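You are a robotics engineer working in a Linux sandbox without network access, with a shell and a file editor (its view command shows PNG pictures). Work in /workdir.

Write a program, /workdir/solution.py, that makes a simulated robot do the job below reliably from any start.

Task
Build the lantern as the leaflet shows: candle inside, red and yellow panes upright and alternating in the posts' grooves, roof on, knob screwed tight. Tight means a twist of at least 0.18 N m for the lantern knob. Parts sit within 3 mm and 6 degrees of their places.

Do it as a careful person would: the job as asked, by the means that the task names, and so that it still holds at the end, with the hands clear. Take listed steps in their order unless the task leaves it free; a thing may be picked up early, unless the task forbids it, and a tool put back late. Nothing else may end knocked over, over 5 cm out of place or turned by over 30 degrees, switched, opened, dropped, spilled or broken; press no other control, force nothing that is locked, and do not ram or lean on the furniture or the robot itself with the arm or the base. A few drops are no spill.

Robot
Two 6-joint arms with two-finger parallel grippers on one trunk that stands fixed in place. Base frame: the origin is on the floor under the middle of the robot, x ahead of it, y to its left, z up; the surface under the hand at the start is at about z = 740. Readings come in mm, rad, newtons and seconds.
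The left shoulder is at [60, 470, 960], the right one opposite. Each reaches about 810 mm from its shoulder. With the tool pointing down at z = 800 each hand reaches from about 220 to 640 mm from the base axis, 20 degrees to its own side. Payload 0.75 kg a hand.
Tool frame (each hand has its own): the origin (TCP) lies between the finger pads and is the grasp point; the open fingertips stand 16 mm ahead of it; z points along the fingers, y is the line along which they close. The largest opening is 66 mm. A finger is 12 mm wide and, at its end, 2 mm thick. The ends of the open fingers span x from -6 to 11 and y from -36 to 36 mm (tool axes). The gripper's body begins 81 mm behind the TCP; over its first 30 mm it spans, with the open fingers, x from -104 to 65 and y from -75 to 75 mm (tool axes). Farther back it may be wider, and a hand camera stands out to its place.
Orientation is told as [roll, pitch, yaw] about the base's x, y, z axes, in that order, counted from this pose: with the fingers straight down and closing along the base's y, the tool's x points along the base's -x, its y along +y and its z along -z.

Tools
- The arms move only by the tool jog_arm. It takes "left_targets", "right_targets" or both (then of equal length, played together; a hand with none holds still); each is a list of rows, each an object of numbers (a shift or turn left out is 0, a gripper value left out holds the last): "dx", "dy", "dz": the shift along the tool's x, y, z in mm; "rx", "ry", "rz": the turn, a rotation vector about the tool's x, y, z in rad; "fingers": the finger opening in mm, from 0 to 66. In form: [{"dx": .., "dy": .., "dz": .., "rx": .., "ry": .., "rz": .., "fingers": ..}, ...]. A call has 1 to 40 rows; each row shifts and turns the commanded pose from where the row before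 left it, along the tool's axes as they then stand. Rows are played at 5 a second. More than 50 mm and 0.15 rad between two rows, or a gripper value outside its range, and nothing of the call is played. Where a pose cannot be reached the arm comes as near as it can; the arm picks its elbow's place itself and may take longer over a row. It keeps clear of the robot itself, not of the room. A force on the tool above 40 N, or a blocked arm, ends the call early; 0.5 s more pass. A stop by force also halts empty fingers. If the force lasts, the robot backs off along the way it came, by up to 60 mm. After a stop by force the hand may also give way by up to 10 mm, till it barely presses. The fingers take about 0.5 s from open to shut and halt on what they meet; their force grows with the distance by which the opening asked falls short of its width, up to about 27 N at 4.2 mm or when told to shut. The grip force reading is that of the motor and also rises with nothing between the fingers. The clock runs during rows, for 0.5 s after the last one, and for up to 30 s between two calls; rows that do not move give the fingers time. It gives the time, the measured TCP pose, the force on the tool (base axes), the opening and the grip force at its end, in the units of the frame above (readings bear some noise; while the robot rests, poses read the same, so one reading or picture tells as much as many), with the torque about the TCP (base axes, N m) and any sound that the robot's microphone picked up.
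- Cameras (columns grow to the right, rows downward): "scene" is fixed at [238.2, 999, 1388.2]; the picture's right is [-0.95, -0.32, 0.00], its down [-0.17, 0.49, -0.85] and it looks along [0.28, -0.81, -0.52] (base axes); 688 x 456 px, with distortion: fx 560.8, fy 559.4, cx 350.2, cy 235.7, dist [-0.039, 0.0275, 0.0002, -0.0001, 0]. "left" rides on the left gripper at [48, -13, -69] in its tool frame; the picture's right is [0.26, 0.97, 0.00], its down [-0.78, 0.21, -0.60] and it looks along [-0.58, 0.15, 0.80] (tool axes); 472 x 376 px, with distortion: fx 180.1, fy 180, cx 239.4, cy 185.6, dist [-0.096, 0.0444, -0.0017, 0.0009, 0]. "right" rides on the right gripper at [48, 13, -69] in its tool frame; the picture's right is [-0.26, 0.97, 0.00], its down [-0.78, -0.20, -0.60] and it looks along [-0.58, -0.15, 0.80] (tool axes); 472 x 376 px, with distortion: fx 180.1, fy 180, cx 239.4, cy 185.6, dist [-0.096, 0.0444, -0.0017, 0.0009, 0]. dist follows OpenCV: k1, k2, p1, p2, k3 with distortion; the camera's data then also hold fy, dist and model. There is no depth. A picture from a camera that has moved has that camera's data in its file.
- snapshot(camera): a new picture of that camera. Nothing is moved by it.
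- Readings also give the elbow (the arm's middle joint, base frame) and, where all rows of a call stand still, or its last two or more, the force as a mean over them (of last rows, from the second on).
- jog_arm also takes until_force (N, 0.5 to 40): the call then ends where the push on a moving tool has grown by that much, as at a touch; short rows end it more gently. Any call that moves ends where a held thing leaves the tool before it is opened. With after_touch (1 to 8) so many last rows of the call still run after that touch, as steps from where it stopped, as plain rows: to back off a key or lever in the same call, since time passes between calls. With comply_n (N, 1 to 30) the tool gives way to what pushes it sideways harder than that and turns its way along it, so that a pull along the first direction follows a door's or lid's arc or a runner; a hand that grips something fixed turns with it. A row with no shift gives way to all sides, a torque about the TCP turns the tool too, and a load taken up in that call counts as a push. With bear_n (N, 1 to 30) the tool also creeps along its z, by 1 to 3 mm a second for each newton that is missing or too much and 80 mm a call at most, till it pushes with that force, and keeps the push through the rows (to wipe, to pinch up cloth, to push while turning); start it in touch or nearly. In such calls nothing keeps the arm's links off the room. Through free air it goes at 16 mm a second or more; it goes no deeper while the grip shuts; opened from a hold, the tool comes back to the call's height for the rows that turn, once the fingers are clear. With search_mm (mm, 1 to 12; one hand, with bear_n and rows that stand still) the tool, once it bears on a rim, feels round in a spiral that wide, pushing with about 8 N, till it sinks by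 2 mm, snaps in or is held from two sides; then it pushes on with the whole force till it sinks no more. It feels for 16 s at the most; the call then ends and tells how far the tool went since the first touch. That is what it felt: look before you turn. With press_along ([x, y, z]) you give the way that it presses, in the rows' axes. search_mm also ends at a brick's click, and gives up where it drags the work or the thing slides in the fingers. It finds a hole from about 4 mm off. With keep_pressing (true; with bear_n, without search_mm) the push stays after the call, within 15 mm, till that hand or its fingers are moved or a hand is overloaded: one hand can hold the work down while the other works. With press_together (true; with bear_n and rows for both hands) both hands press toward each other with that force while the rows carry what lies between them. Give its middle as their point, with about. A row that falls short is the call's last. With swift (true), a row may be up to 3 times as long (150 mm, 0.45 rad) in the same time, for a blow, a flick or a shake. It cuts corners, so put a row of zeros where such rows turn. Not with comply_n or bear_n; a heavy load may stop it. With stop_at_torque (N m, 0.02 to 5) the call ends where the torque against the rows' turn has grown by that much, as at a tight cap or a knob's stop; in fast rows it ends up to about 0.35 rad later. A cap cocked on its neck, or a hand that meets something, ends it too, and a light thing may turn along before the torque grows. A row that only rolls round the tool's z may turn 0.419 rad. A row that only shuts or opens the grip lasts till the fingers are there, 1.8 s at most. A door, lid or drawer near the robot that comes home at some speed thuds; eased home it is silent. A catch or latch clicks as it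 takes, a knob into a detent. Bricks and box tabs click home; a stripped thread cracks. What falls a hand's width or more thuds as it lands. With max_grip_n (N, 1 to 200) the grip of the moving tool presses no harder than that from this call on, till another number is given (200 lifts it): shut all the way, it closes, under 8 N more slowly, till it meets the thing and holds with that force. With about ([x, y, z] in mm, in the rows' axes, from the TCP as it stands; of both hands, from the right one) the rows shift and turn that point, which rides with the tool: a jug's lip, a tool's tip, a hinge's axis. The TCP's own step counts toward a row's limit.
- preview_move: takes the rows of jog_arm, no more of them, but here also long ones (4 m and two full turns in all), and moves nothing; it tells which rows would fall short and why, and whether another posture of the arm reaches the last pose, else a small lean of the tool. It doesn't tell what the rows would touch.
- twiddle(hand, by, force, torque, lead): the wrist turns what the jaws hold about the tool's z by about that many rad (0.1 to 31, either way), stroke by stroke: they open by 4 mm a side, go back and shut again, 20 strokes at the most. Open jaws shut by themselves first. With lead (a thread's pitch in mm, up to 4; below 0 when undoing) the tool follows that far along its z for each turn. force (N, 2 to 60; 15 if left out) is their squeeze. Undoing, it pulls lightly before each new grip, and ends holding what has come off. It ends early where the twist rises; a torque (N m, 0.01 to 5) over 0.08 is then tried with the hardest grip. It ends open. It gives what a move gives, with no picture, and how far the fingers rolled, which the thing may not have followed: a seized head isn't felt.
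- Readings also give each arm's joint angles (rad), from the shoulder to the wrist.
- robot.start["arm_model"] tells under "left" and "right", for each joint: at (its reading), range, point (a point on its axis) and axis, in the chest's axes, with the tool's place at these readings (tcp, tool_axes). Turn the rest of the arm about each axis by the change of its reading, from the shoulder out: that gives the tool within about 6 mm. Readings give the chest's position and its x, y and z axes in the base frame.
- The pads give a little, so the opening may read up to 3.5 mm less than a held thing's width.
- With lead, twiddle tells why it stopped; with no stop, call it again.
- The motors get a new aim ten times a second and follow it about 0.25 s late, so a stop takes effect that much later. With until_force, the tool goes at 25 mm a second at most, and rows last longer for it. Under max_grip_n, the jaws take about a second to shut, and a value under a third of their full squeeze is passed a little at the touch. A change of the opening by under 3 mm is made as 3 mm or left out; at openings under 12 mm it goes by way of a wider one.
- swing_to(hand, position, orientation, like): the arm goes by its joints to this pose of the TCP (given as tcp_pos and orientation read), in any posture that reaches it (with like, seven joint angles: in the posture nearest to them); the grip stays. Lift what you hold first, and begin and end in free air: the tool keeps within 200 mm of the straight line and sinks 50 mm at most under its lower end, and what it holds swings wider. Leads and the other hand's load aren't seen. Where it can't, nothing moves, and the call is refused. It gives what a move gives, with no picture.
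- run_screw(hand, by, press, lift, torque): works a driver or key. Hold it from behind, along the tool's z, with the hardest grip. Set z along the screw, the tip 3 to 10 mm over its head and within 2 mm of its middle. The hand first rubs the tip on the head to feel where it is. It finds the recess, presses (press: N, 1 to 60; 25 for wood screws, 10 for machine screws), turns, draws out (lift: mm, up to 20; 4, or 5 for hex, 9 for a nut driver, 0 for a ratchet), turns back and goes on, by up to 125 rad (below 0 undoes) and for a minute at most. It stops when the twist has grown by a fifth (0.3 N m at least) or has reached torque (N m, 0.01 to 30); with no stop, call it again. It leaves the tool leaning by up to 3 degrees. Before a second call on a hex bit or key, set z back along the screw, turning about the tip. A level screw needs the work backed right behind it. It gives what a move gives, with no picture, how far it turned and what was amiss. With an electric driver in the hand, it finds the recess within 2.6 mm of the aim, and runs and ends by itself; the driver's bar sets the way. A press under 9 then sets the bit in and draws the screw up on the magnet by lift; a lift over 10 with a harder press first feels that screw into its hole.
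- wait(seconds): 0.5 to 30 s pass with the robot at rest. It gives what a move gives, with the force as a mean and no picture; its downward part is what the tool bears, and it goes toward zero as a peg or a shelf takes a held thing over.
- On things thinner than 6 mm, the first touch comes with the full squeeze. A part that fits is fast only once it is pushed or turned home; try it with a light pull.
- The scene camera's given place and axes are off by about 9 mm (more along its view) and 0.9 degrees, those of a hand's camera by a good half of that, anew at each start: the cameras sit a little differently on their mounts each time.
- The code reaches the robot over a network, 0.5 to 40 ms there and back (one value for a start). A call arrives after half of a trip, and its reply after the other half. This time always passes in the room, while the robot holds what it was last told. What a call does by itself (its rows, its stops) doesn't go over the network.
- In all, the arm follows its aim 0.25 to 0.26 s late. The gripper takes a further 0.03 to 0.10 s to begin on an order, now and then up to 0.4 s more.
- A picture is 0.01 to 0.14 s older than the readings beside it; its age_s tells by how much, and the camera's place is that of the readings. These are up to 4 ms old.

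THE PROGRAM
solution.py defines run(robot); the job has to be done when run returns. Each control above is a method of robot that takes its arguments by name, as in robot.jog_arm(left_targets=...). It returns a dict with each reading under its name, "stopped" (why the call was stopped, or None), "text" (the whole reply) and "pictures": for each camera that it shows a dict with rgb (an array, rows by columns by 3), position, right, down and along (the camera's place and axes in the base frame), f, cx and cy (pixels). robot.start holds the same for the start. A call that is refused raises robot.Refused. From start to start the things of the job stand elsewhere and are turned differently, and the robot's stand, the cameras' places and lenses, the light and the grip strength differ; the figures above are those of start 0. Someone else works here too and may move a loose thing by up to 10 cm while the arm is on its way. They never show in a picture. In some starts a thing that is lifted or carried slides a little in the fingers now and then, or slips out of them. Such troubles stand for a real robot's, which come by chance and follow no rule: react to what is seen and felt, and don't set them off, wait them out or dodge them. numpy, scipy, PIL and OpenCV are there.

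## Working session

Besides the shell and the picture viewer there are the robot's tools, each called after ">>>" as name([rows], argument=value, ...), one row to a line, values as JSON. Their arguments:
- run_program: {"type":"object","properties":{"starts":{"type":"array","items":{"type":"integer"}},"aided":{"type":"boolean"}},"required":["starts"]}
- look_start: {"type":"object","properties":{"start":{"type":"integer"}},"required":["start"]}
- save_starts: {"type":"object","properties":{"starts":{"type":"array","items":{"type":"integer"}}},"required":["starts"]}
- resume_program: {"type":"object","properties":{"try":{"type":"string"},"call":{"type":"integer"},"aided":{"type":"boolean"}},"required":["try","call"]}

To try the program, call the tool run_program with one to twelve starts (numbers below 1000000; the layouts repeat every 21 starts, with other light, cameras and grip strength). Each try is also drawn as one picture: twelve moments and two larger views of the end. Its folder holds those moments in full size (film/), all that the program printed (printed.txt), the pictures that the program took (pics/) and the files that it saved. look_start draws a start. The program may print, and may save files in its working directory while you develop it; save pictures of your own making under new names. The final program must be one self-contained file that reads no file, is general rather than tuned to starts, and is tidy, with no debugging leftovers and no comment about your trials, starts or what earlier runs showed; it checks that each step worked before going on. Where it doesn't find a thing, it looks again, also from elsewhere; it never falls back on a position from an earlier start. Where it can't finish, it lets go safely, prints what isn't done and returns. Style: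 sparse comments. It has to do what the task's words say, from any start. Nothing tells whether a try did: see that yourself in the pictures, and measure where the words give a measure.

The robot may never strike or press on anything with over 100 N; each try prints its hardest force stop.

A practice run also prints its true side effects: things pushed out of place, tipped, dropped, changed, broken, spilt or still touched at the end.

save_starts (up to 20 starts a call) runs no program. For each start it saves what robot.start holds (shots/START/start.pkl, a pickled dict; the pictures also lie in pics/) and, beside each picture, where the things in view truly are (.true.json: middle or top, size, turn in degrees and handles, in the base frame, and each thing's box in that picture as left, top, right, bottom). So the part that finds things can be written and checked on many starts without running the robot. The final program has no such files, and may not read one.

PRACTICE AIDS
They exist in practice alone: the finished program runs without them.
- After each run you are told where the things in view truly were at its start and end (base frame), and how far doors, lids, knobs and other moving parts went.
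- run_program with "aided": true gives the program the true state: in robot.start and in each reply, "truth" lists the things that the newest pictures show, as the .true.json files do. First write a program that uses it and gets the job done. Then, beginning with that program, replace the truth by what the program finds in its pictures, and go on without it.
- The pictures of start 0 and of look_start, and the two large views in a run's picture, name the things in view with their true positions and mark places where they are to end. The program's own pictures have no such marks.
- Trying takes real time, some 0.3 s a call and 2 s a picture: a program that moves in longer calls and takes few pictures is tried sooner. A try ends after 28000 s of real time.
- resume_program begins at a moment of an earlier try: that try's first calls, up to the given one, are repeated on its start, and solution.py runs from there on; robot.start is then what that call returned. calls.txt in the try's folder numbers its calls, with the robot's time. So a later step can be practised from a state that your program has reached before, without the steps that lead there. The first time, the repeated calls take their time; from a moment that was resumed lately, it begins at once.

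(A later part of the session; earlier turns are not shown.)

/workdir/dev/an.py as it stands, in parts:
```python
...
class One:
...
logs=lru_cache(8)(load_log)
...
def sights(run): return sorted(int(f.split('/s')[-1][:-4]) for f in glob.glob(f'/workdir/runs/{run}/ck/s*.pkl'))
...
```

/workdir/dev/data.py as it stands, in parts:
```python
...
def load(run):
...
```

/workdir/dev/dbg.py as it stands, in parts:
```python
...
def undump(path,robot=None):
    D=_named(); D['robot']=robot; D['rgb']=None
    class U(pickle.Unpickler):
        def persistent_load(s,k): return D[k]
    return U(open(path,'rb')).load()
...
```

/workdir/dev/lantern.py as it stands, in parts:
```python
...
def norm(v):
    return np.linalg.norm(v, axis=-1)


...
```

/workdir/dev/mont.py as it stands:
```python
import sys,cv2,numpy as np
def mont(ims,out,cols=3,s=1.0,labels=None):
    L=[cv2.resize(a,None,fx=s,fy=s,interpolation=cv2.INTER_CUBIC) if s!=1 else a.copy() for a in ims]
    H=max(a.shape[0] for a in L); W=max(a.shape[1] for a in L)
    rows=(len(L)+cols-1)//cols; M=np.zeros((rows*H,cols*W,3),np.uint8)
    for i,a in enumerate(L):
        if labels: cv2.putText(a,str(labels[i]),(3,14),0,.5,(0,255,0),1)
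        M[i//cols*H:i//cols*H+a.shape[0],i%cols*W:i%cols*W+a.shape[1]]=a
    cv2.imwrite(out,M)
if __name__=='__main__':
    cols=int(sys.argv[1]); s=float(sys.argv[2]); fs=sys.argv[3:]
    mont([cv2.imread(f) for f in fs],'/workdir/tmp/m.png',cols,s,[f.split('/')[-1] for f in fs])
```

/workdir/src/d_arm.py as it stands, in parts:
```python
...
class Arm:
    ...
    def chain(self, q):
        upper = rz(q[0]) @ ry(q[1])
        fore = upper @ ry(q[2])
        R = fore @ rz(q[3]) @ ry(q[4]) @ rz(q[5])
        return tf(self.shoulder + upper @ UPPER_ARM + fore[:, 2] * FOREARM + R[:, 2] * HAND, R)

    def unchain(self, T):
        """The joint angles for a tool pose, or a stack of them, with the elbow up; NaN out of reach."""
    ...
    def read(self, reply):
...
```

>>> run_program(starts=[49,72,50,54,48,40])

```text
start 49: the program ran to its end; ended at 1376 s after 668 calls; force stops 3, the hardest at 40 N; side effects: none; picture: runs/037_start49/film.png
truly, at the start (base frame, mm): lantern base middle [632.0, -113.0, 840.0], turned 81.0 degrees; battery candle middle [342.0, -133.0, 775.0], turned 167.0 degrees; lantern post middle [359.0, 394.0, 811.0], turned 176.0 degrees; lantern post middle [355.0, 339.0, 811.0], turned 176.0 degrees; lantern post middle [352.0, 284.0, 811.0], turned 176.0 degrees; lantern post middle [409.0, 390.0, 811.0], turned 176.0 degrees; lantern post middle [405.0, 335.0, 811.0], turned 176.0 degrees; lantern post middle [402.0, 280.0, 811.0], turned 176.0 degrees; yellow lantern pane middle [404.0, -50.0, 802.0], turned -92.0 degrees; red lantern pane middle [401.0, -143.0, 802.0], turned -92.0 degrees; yellow lantern pane middle [399.0, -236.0, 802.0], turned -92.0 degrees; red lantern pane middle [468.0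, -52.0, 802.0], turned -92.0 degrees; yellow lantern pane middle [465.0, -145.0, 802.0], turned -92.0 degrees; red lantern pane middle [463.0, -238.0, 802.0], turned -92.0 degrees; lantern roof middle [606.0, 158.0, 768.0], turned -103.0 degrees; lantern knob middle [595.0, -351.0, 754.0], turned 68.0 degrees
truly, at the end (base frame, mm): lantern base middle [380.0, 130.0, 840.0], turned 140.0 degrees; lantern post middle [312.0, 106.0, 817.0], turned -160.0 degrees; lantern post middle [435.0, 83.0, 817.0], turned -41.0 degrees; lantern post middle [325.0, 176.0, 817.0], turned 140.0 degrees; lantern post middle [367.0, 59.0, 817.0], turned -99.0 degrees; yellow lantern pane middle [402.0, 72.0, 824.0], turned -160.0 degrees; red lantern pane middle [340.0, 82.0, 824.0], turned 139.0 degrees; lantern roof middle [380.0, 130.0, 900.0], turned -100.0 degrees; lantern knob middle [380.0, 130.0, 948.0], turned 124.0 degrees; post holder middle [380.0, 337.0, 752.0], turned -94.0 degrees
  TROUBLE 287 the pane 0 is not where it was @mount_pane/fit/insert
  TROUBLE 478 the knob is not where it was @mount_knob/mount/fit/fetch/go/moved
  TROUBLE 503 the knob is not where it was @mount_knob/mount/shift/set_down/sight/sight
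END n=668 t=1376.5 cpu=276

start 72: the program ran to its end; ended at 1535 s after 718 calls; force stops 13, the hardest at 40 N; side effects: none; picture: runs/037_start72/film.png
truly, at the start (base frame, mm): lantern base middle [578.0, -15.0, 840.0], turned -110.0 degrees; battery candle middle [721.0, -214.0, 775.0], turned -169.0 degrees; lantern post middle [500.0, 284.0, 811.0], turned 180.0 degrees; lantern post middle [500.0, 229.0, 811.0], turned 180.0 degrees; lantern post middle [500.0, 174.0, 811.0], turned 180.0 degrees; lantern post middle [550.0, 283.0, 811.0], turned 180.0 degrees; lantern post middle [550.0, 228.0, 811.0], turned 180.0 degrees; lantern post middle [550.0, 173.0, 811.0], turned 180.0 degrees; yellow lantern pane middle [500.0, -228.0, 802.0], turned -94.0 degrees; red lantern pane middle [493.0, -321.0, 802.0], turned -94.0 degrees; yellow lantern pane middle [486.0, -414.0, 802.0], turned -94.0 degrees; red lantern pane middle [564.0, -233.0, 802.0], turned -94.0 degrees; yellow lantern pane middle [557.0, -325.0, 802.0], turned -94.0 degrees; red lantern pane middle [550.0, -418.0, 802.0], turned -94.0 degrees; lantern roof middle [714.0, 258.0, 768.0], turned -83.0 degrees; lantern knob middle [646.0, -256.0, 754.0], turned -55.0 degrees
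truly, at the end (base frame, mm): lantern base middle [549.0, 427.0, 840.0], turned -26.0 degrees; lantern post middle [543.0, 499.0, 817.0], turned 94.0 degrees; lantern post middle [484.0, 459.0, 817.0], turned 154.0 degrees; yellow lantern pane middle [513.0, 478.0, 824.0], turned -145.0 degrees; lantern roof middle [549.0, 427.0, 900.0], turned 34.0 degrees; lantern knob middle [549.0, 427.0, 948.0], turned -103.0 degrees; pane holder middle [528.0, -323.0, 751.0], turned -94.0 degrees
  TROUBLE 532 the roof is not where it was @mount_roof/fit/fetch/take/sight/sight
  TROUBLE 562 the roof sticks @mount_roof/fit/insert/push_home
  TROUBLE 573 the roof sticks @mount_roof/fit/insert/push_home
END n=718 t=1535.4 cpu=261

start 50: the program ran to its end; ended at 1277 s after 613 calls; force stops 5, the hardest at 40 N; side effects: none; picture: runs/037_start50/film.png
truly, at the start (base frame, mm): lantern base middle [614.0, 88.0, 840.0], turned 76.0 degrees; battery candle middle [466.0, 112.0, 775.0], turned 41.0 degrees; lantern post middle [392.0, 338.0, 811.0], turned -180.0 degrees; lantern post middle [392.0, 283.0, 811.0], turned -180.0 degrees; lantern post middle [392.0, 228.0, 811.0], turned -180.0 degrees; lantern post middle [442.0, 338.0, 811.0], turned -180.0 degrees; lantern post middle [442.0, 283.0, 811.0], turned -180.0 degrees; lantern post middle [442.0, 228.0, 811.0], turned -180.0 degrees; yellow lantern pane middle [469.0, -148.0, 802.0], turned -73.0 degrees; red lantern pane middle [497.0, -237.0, 802.0], turned -73.0 degrees; yellow lantern pane middle [525.0, -325.0, 802.0], turned -73.0 degrees; red lantern pane middle [530.0, -129.0, 802.0], turned -73.0 degrees; yellow lantern pane middle [558.0, -217.0, 802.0], turned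 -73.0 degrees; red lantern pane middle [586.0, -306.0, 802.0], turned -73.0 degrees; lantern roof middle [622.0, 402.0, 768.0], turned 5.0 degrees; lantern knob middle [417.0, -14.0, 754.0], turned -67.0 degrees
truly, at the end (base frame, mm): lantern base middle [417.0, 498.0, 840.0], turned -180.0 degrees; lantern post middle [454.0, 436.0, 817.0], turned -60.0 degrees; lantern post middle [489.0, 499.0, 817.0], turned 1.0 degrees; lantern post middle [346.0, 498.0, 817.0], turned 179.0 degrees; lantern post middle [382.0, 436.0, 817.0], turned -119.0 degrees; yellow lantern pane middle [364.0, 468.0, 824.0], turned -60.0 degrees; red lantern pane middle [418.0, 436.0, 824.0], turned 180.0 degrees; lantern roof middle [418.0, 499.0, 900.0], turned 0.0 degrees; lantern knob middle [417.0, 498.0, 948.0], turned -116.0 degrees; post holder middle [417.0, 283.0, 752.0], turned -90.0 degrees
  TROUBLE 52 the left arm was stopped: stopped in row 8 (left hand): the force on the tool passed its limit at
  TROUBLE 56 the left arm was stopped: stopped in row 5 (left hand): the force on the tool passed its limit at
  TROUBLE 60 the left arm was stopped: stopped in row 6 (left hand): the force on the tool passed its limit at
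END n=613 t=1277.3 cpu=187

start 54: the program ran to its end; ended at 1407 s after 656 calls; force stops 6, the hardest at 40 N; side effects: none; picture: runs/037_start54/film.png
truly, at the start (base frame, mm): lantern base middle [635.0, 112.0, 840.0], turned -86.0 degrees; battery candle middle [690.0, -76.0, 775.0], turned 12.0 degrees; lantern post middle [411.0, 453.0, 811.0], turned -163.0 degrees; lantern post middle [427.0, 400.0, 811.0], turned -163.0 degrees; lantern post middle [443.0, 347.0, 811.0], turned -163.0 degrees; lantern post middle [459.0, 467.0, 811.0], turned -163.0 degrees; lantern post middle [475.0, 414.0, 811.0], turned -163.0 degrees; lantern post middle [491.0, 361.0, 811.0], turned -163.0 degrees; yellow lantern pane middle [426.0, -91.0, 802.0], turned -85.0 degrees; red lantern pane middle [433.0, -184.0, 802.0], turned -85.0 degrees; yellow lantern pane middle [441.0, -277.0, 802.0], turned -85.0 degrees; red lantern pane middle [490.0, -86.0, 802.0], turned -85.0 degrees; yellow lantern pane middle [497.0, -179.0, 802.0], turned -85.0 degrees; red lantern pane middle [504.0, -272.0, 802.0], turned -85.0 degrees; lantern roof middle [677.0, 486.0, 768.0], turned -17.0 degrees; lantern knob middle [600.0, -83.0, 754.0], turned -108.0 degrees
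truly, at the end (base frame, mm): lantern base middle [462.0, 187.0, 840.0], turned -40.0 degrees; lantern post middle [395.0, 163.0, 817.0], turned -161.0 degrees; lantern post middle [517.0, 141.0, 817.0], turned -41.0 degrees; lantern post middle [450.0, 116.0, 817.0], turned -100.0 degrees; yellow lantern pane middle [484.0, 129.0, 824.0], turned 21.0 degrees; red lantern pane middle [423.0, 139.0, 824.0], turned 140.0 degrees; lantern roof middle [462.0, 187.0, 900.0], turned -40.0 degrees; lantern knob middle [462.0, 187.0, 948.0], turned -167.0 degrees; post holder middle [451.0, 407.0, 752.0], turned -73.0 degrees
  TROUBLE 61 the left arm was stopped: stopped in row 5 (left hand): the force on the tool passed its limit at
  TROUBLE 65 the left arm was stopped: stopped in row 6 (left hand): the force on the tool passed its limit at
  TROUBLE 75 the base is not where it was @watch
END n=656 t=1406.7 cpu=247

start 48: the program ran to its end; ended at 1540 s after 758 calls; force stops 4, the hardest at 40 N; side effects: none; picture: runs/037_start48/film.png
truly, at the start (base frame, mm): lantern base middle [617.0, 137.0, 840.0], turned -11.0 degrees; battery candle middle [437.0, 94.0, 775.0], turned 18.0 degrees; lantern post middle [402.0, 450.0, 811.0], turned -176.0 degrees; lantern post middle [406.0, 395.0, 811.0], turned -176.0 degrees; lantern post middle [410.0, 340.0, 811.0], turned -176.0 degrees; lantern post middle [452.0, 454.0, 811.0], turned -176.0 degrees; lantern post middle [456.0, 399.0, 811.0], turned -176.0 degrees; lantern post middle [460.0, 344.0, 811.0], turned -176.0 degrees; yellow lantern pane middle [415.0, -123.0, 802.0], turned -82.0 degrees; red lantern pane middle [428.0, -215.0, 802.0], turned -82.0 degrees; yellow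 lantern pane middle [441.0, -307.0, 802.0], turned -82.0 degrees; red lantern pane middle [479.0, -114.0, 802.0], turned -82.0 degrees; yellow lantern pane middle [491.0, -207.0, 802.0], turned -82.0 degrees; red lantern pane middle [504.0, -299.0, 802.0], turned -82.0 degrees; lantern roof middle [715.0, 462.0, 768.0], turned 167.0 degrees; lantern knob middle [432.0, 18.0, 754.0], turned -30.0 degrees
truly, at the end (base frame, mm): lantern base middle [473.0, 606.0, 840.0], turned 5.0 degrees; lantern post middle [443.0, 540.0, 817.0], turned -115.0 degrees; lantern post middle [545.0, 612.0, 817.0], turned 5.0 degrees; lantern post middle [401.0, 599.0, 817.0], turned -174.0 degrees; lantern post middle [515.0, 547.0, 817.0], turned -54.0 degrees; yellow lantern pane middle [422.0, 570.0, 824.0], turned -55.0 degrees; yellow lantern pane middle [530.0, 580.0, 824.0], turned 64.0 degrees; red lantern pane middle [479.0, 544.0, 824.0], turned -174.0 degrees; lantern roof middle [473.0, 606.0, 900.0], turned -174.0 degrees; lantern knob middle [473.0, 606.0, 948.0], turned -129.0 degrees; post holder middle [431.0, 397.0, 752.0], turned -86.0 degrees
  TROUBLE 457 the pane 4 does not go in @mount_pane/fit/insert/push_home
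  TROUBLE 527 the roof is not where it was @mount_roof/fit/insert/push_home/go/moved
  TROUBLE 577 the knob is not where it was @mount_knob/mount/fit/fetch/go/moved
END n=758 t=1539.9 cpu=294

start 40: the program ran to its end; ended at 1060 s after 515 calls; force stops 0; side effects: none; picture: runs/037_start40/film.png
truly, at the start (base frame, mm): lantern base middle [465.0, 169.0, 840.0], turned 93.0 degrees; battery candle middle [532.0, -49.0, 775.0], turned -12.0 degrees; lantern post middle [413.0, 450.0, 811.0], turned 159.0 degrees; lantern post middle [393.0, 399.0, 811.0], turned 159.0 degrees; lantern post middle [373.0, 348.0, 811.0], turned 159.0 degrees; lantern post middle [460.0, 432.0, 811.0], turned 159.0 degrees; lantern post middle [440.0, 381.0, 811.0], turned 159.0 degrees; lantern post middle [420.0, 330.0, 811.0], turned 159.0 degrees; yellow lantern pane middle [390.0, -13.0, 802.0], turned -86.0 degrees; red lantern pane middle [396.0, -106.0, 802.0], turned -86.0 degrees; yellow lantern pane middle [402.0, -199.0, 802.0], turned -86.0 degrees; red lantern pane middle [454.0, -9.0, 802.0], turned -86.0 degrees; yellow lantern pane middle [460.0, -102.0, 802.0], turned -86.0 degrees; red lantern pane middle [466.0, -195.0, 802.0], turned -86.0 degrees; lantern roof middle [633.0, 482.0, 768.0], turned -87.0 degrees; lantern knob middle [591.0, -252.0, 754.0], turned 122.0 degrees
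truly, at the end (base frame, mm): lantern base middle [466.0, 168.0, 840.0], turned 93.0 degrees; lantern post middle [402.0, 201.0, 817.0], turned 153.0 degrees; lantern post middle [470.0, 96.0, 817.0], turned -89.0 degrees; lantern post middle [406.0, 129.0, 817.0], turned -148.0 degrees; lantern post middle [530.0, 135.0, 817.0], turned -27.0 degrees; red lantern pane middle [500.0, 116.0, 824.0], turned 32.0 degrees; yellow lantern pane middle [437.0, 112.0, 824.0], turned -27.0 degrees; red lantern pane middle [404.0, 166.0, 824.0], turned 92.0 degrees; lantern roof middle [466.0, 168.0, 900.0], turned -87.0 degrees; lantern knob middle [466.0, 168.0, 948.0], turned -126.0 degrees; post holder middle [416.0, 390.0, 752.0], turned -111.0 degrees
END n=515 t=1059.6 cpu=163
```

```bash
cd /workdir; for s in 49 72 50 54 48 40; do echo "== $s"; grep -h "TROUBLE\|torques\|REACH\|confirm\|left the tool" runs/037_start$s/out.txt | grep -v "arm was stopped" | cut -c1-130; done; cd dev; cat > x.py <<'EOF'
from an import *
for s in (49,72,50,54,48):
    d,L=logs(f'037_start{s}'); print('==',s); cnt=0
    for n,(k,a,r) in enumerate(L[:110]):
        st=r.get('stopped') or ''
        if 'force' in st and cnt<4:
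            cnt+=1; h='left' if 'left_targets' in a or a.get('hand')=='left' else 'right'; p=[x for x in L[:n] if x[0]!='snapshot'][-1][2]
            print(n,k[:3],len(a.get(h+'_targets',[])),st[11:17],'before',np.round(p[h+'_tcp_pos'][2]),np.round(p[h+'_wrist_force']),(np.array(p[h+'_joint angles'])[[1,3,5]]*1000).astype(int),'after',np.round(r[h+'_tcp_pos'][2]),(np.array(r[h+'_joint angles'])[[1,3,5]]*1000).astype(int))
EOF
python3 x.py
```

```text
== 49
  TROUBLE 37 the base is not where it was @arrange/shift/fetch/take/sight/sight
  TROUBLE 287 the pane 0 is not where it was @mount_pane/fit/insert
    confirm pane 0 0.90/56 [-0.1  5.7  1.9]
    confirm pane 0 0.73/49 [0.  0.9 1.2]
   STOP 478 jog_arm stopped in row 9 (right hand): the held thing left the tool; the commanded pose is now the measured one
  TROUBLE 478 the knob is not where it was @mount_knob/mount/fit/fetch/go/moved
  TROUBLE 503 the knob is not where it was @mount_knob/mount/shift/set_down/sight/sight
   torques [0.33 0.27 0.24 0.22 0.21 0.23 0.23 0.25 0.27 0.33 0.33 0.25 0.16 0.22 0.26 0.3  0.29 0.26 0.08 0.09] 22.5
== 72
  TROUBLE 103 the base is not where it was @arrange/shift/set_down/sight/sight
  TROUBLE 532 the roof is not where it was @mount_roof/fit/fetch/take/sight/sight
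  TROUBLE 562 the roof sticks @mount_roof/fit/insert/push_home
  TROUBLE 573 the roof sticks @mount_roof/fit/insert/push_home
   torques [0.29 0.29 0.19 0.25 0.19 0.21 0.28 0.3  0.37 0.38 0.4  0.35 0.33 0.3  0.32 0.26 0.24 0.24 0.34 0.37] 21.1
== 50
   torques [0.24 0.3  0.27 0.23 0.27 0.3  0.44 0.43 0.52 0.44 0.44 0.48 0.42 0.28 0.27 0.3  0.34 0.42 0.47 0.28] 30.1
== 54
  TROUBLE 75 the base is not where it was @watch
   torques [0.28 0.34 0.46 0.45 0.48 0.49 0.36 0.38 0.35 0.26 0.34 0.29 0.38 0.42 0.48 0.53 0.45 0.37 0.37 0.34] 33.4
== 48
  TROUBLE 457 the pane 4 does not go in @mount_pane/fit/insert/push_home
   STOP 527 jog_arm stopped in row 6 (left hand): the held thing left the tool; the commanded pose is now the measured one
  TROUBLE 527 the roof is not where it was @mount_roof/fit/insert/push_home/go/moved
   STOP 577 jog_arm stopped in row 15 (right hand): the held thing left the tool; the commanded pose is now the measured one
  TROUBLE 577 the knob is not where it was @mount_knob/mount/fit/fetch/go/moved
   torques [0.33 0.39 0.37 0.34 0.31 0.35 0.35 0.39 0.44 0.4  0.44 0.49 0.52 0.53 0.45 0.43 0.39 0.33 0.33 0.29] 31.5
== 40
   torques [0.33 0.36 0.39 0.37 0.37 0.33 0.26 0.26 0.21 0.3  0.38 0.4  0.42 0.45 0.46 0.52 0.49 0.5  0.48 0.45] 32.9
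== 49
53 jog 40 row 5  before 930.0 [ 10.   7. -16.] [ 815  922 1073] after 926.0 [ 817  918 1117]
57 jog 40 row 5  before 926.0 [-3. -2. -9.] [ 817  918 1112] after 926.0 [ 813  911 1157]
61 jog 40 row 6  before 926.0 [-3. -2. -9.] [ 813  911 1154] after 932.0 [ 801  901 1222]
== 72
45 jog 40 row 5  before 934.0 [  6.  -6. -14.] [855 834 714] after 927.0 [855 826 792]
49 jog 40 row 6  before 927.0 [-4.  3. -9.] [855 826 791] after 924.0 [855 812 864]
53 jog 40 row 6  before 925.0 [ -9.   8. -11.] [855 810 864] after 928.0 [855 773 965]
57 jog 40 row 5  before 929.0 [-0.  1. -9.] [855 773 963] after 927.0 [ 853  766 1010]
== 50
44 jog 40 row 5  before 933.0 [  9.  -7. -16.] [796 951 862] after 928.0 [799 932 937]
48 jog 40 row 8  before 928.0 [ 9. -8. -6.] [799 934 930] after 958.0 [ 803  801 1103]
52 jog 40 row 8  before 957.0 [-6.  6. -9.] [ 803  803 1103] after 987.0 [ 805  679 1257]
56 jog 40 row 5  before 987.0 [ 3. -3. -7.] [ 805  679 1255] after 990.0 [ 805  649 1337]
== 54
45 jog 20 row 5  before 933.0 [  8.  -7. -16.] [773 991 761] after 926.0 [771 998 810]
49 jog 20 row 5  before 926.0 [ 2. -2. -8.] [771 998 808] after 926.0 [766 993 866]
53 jog 19 row 6  before 926.0 [ -7.   5. -10.] [766 991 866] after 926.0 [757 991 918]
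57 jog 18 row 5  before 927.0 [ -7.   6. -10.] [759 984 920] after 926.0 [752 986 969]
== 48
45 jog 40 row 5  before 927.0 [ 12.  -4. -16.] [ 812  932 1033] after 924.0 [ 810  929 1089]
49 jog 40 row 5  before 924.0 [ 4. -2. -7.] [ 810  929 1087] after 923.0 [ 808  922 1134]
53 jog 40 row 5  before 923.0 [ 5. -2. -6.] [ 810  920 1131] after 925.0 [ 806  913 1173]
57 jog 40 row 6  before 925.0 [-6.  2. -9.] [ 806  909 1173] after 928.0 [ 801  902 1220]
```

```bash
cd /workdir/dev; cat > x.py <<'EOF'
from an import *
Arm.laden=False
P="""0 566 -3 929 -9 9 -10 -0.1 -0.1 0 806 866 805 -271 791
2 566 -3 938 -7 7 -10 -0.1 -0.1 0 806 866 771 -260 831
4 566 -2 947 -4 4 -12 -0.2 -0.1 0 806 866 740 -253 867
5 566 -2 952 -3 3 -13 -0.1 -0.1 0 806 866 721 -250 888
6 564 -1 951 6 -7 -11 -0.2 -0.2 0 806 866 721 -246 897
7 564 0 950 13 -14 -12 -0.2 -0.1 0 806 866 721 -244 908
8 562 2 948 11 -12 -14 -0.2 -0.2 0 806 866 719 -243 923
9 560 3 948 17 -17 -15 -0.1 -0.2 0 806 866 719 -239 934
15 552 12 935 18 -20 -11 -0.2 -0.1 0 806 869 724 -229 1000
22 542 26 924 17 -19 -5 -0.1 0.3 0 805 853 764 -230 1063
34 557 69 932 16 -20 -6 -0.6 0.2 -0.2 780 796 857 -374 1079"""
run='033_start51'; d,L=logs(run); c=undump(f'{d}/ck/s{[n for n in sights(run) if n<44][-1]}.pkl',One(run,0))[0]; a=c.left; n0=[n for n in sights(run) if n<44][-1]
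def jac(q):
    T=a.chain(q); return np.array([np.r_[(a.chain(q+e*1e-5)[:3,3]-T[:3,3])/1e3,rv(a.chain(q+e*1e-5)[:3,:3]@T[:3,:3].T)]*1e5 for e in np.eye(6)])
def adv(T,r): return T@tf([r.get(k,0) for k in('dx','dy','dz')],mat(np.array([r.get(k,0) for k in('rx','ry','rz')])))
T=a.chain(a.command)
for n in range(n0+1,45):
    if L[n][0]=='jog_arm':
        for r in L[n][1]['left_targets']: T=adv(T,r)
        a.read(L[n][2]); print('call',n,((a.unchain(T)-a.q)*1e3).round(),(jac(a.q)@np.r_[a.reply['left_wrist_force'],a.reply['left_moment']]).round(1))
A=[]
for r in L[45][1]['left_targets']: T=adv(T,r); A.append(a.unchain(T))
for l in P.splitlines():
    v=np.array(l.split(),float); i=int(v[0]); q=np.r_[v[10:]/1e3*a.signs[:5],A[i][5]]
    print(i,((A[i]-q)*1e3).round(),(jac(q)@v[4:10]).round(1))
print((np.diff(A[:16],axis=0)[:,1:3]*1e3).round().T)
EOF
python3 x.py
```

```text
call 42 [  6.  -7. -30.  -9.   7.   6.] [0.4 0.1 2.7 0.  2.2 0.1]
call 43 [  5. -10. -23. -10.  -2.   7.] [ 0.8  0.9  3.4 -0.1  2.4  0. ]
call 44 [  1. -58. -45.  -2.  -1.  10.] [-1.2  7.9  5.2 -0.7  1.6 -0. ]
0 [  1. -37. -42.  -2.  -4.   0.] [ 0.3  7.2  6.4 -0.5  3.  -0. ]
2 [  1. -43. -43.  -2.  -5.   0.] [ 0.2  7.   5.8 -0.4  2.6 -0. ]
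4 [  0. -49. -46.  -5.  -2.   0.] [ 0.1  8.2  5.8 -0.5  2.1 -0.1]
5 [  0. -54. -40.  -6.  -5.   0.] [ 0.1  8.9  6.  -0.5  2.1 -0. ]
6 [  0. -66. -40.  -5.  -3.   0.] [-0.7  7.2  2.9 -0.5 -0.4 -0.1]
7 [  0. -78. -40.  -5.  -3.   0.] [-0.9  7.8  1.8 -0.6 -1.9 -0.1]
8 [  0. -90. -38.  -7.  -6.   0.] [-0.9  9.1  3.  -0.6 -1.3 -0.1]
9 [   0. -101.  -38.   -5.   -6.    0.] [-0.6  9.7  2.1 -0.4 -2.4  0. ]
15 [   0. -175.  -42.   -7.   -4.    0.] [-1.6  6.5 -0.4 -0.6 -3.7 -0.1]
22 [   9. -229.  -42.   10.   -8.    0.] [-1.6  2.5 -2.7 -0.6 -4.  -0.1]
34 [  32. -225.  -37.   11.   -6.    0.] [-3.7  2.8 -3.  -1.3 -4.7 -0.1]
[[ -3.  -3.  -3.  -3.  -5. -12. -12. -12. -12. -12. -12. -12. -12. -12. -12.]
 [-18. -18. -17. -17. -13.   0.   0.   0.   0.   0.   0.   0.   0.   0.   0.]]
```

```bash
cd /workdir/dev; cat > x.py <<'EOF'
from an import *
for f in sorted(glob.glob('/workdir/runs/0[23]*/log.pkl')):
    run=f.split('/')[-2]
    if int(run[:3])<27 or run[:3] in('035','036'): continue
    L=pickle.load(open(f,'rb')); S=[]
    for n,(k,a,r) in enumerate(L[:120]):
        if k!='jog_arm': continue
        h='left' if 'left_targets' in a else 'right'; p=[x for x in L[:n] if x[0]!='snapshot'][-1][2]
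        if 4.5<p[h+'_grip_width']<7 and len(a[h+'_targets'])>9:
            q=np.array(p[h+'_joint angles']); re=306*np.sin(q[1]+.196); rw=re+300*np.sin(q[1]+q[3]); rt=norm(np.array(p[h+'_tcp_pos'][:2])-(60,470 if h=='left' else -470))
            ro,pi,ya=p[h+'_orientation']; T=tf(p[h+'_tcp_pos'],rz(ya)@ry(pi)@rx(ro)@DOWN); z0=T[2,3]; rr=None
            for w in a[h+'_targets']:
                T=T@tf([w.get(k,0) for k in('dx','dy','dz')],mat(np.array([w.get(k,0) for k in('rx','ry','rz')])))
                if rr is None and T[2,3]>z0+60: rr=norm(T[:2,3]-(60,470 if h=='left' else -470))
            S.append(f"{'F' if r['stopped'] else 'ok'}({re:.0f},{rw:.0f},{rt:.0f},z{z0:.0f}{f',up@{rr:.0f}' if rr else ''})")
            if not r['stopped']: break
    if S: print(run[1:3],int(run.split('start')[1])%21,len(S),*S[-2:])
EOF
python3 x.py
```

```text
27 10 1 ok(233,530,544,z943,up@543)
27 11 1 ok(253,553,578,z948)
27 6 2 F(279,574,722,z926) ok(278,576,707,z923)
27 7 1 ok(238,528,660,z931,up@661)
27 8 4 F(256,556,632,z981,up@605) ok(255,554,618,z977,up@592)
27 9 9 F(261,561,593,z932,up@570) ok(256,556,574,z942,up@551)
28 12 2 F(253,547,665,z930) ok(253,550,646,z931)
28 13 1 ok(244,537,627,z925)
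28 14 1 ok(243,541,609,z932,up@607)
28 16 1 ok(239,537,620,z936)
30 1 1 ok(237,535,566,z941)
30 13 1 ok(245,536,627,z922)
30 3 1 ok(252,552,604,z942)
31 13 1 ok(243,536,628,z927)
31 15 1 ok(246,545,578,z936)
31 7 1 ok(250,545,621,z936,up@618)
32 5 1 ok(237,534,543,z942,up@540)
32 8 4 F(259,559,633,z949,up@615) ok(260,560,613,z945,up@589)
32 10 1 ok(235,532,543,z939)
32 14 1 ok(243,541,608,z934,up@602)
32 16 1 ok(239,537,620,z932)
33 1 1 ok(237,535,566,z940)
33 7 2 F(249,547,667,z940,up@658) F(249,549,652,z980,up@633)
33 11 1 ok(252,552,576,z944)
33 12 2 F(252,547,663,z928) ok(252,549,643,z929)
33 0 1 ok(242,541,634,z948,up@624)
33 9 9 F(261,561,592,z931,up@576) ok(260,560,580,z938,up@558)
37 6 5 F(258,555,620,z925,up@607) ok(257,555,613,z928,up@599)
37 7 4 F(259,555,625,z926,up@613) ok(257,555,613,z933,up@600)
37 8 6 F(258,556,628,z988,up@608) ok(258,554,615,z999,up@597)
37 12 7 F(247,544,630,z930) ok(246,543,621,z931)
37 9 14 F(267,566,601,z936,up@585) ok(267,566,590,z940,up@574)
```

```bash
cd /workdir && wc -l src/*.py && ls runs | tail -5
```

```text
   210 src/a_geom.py
    55 src/b_shapes.py
   332 src/c_vision.py
   247 src/d_arm.py
   171 src/e_space.py
   227 src/f_cell.py
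   296 src/f_find.py
   138 src/f_finds.py
   180 src/g_plans.py
   228 src/h_skills.py
   341 src/i_job.py
  2425 total
037_start48
037_start49
037_start50
037_start54
037_start72
```

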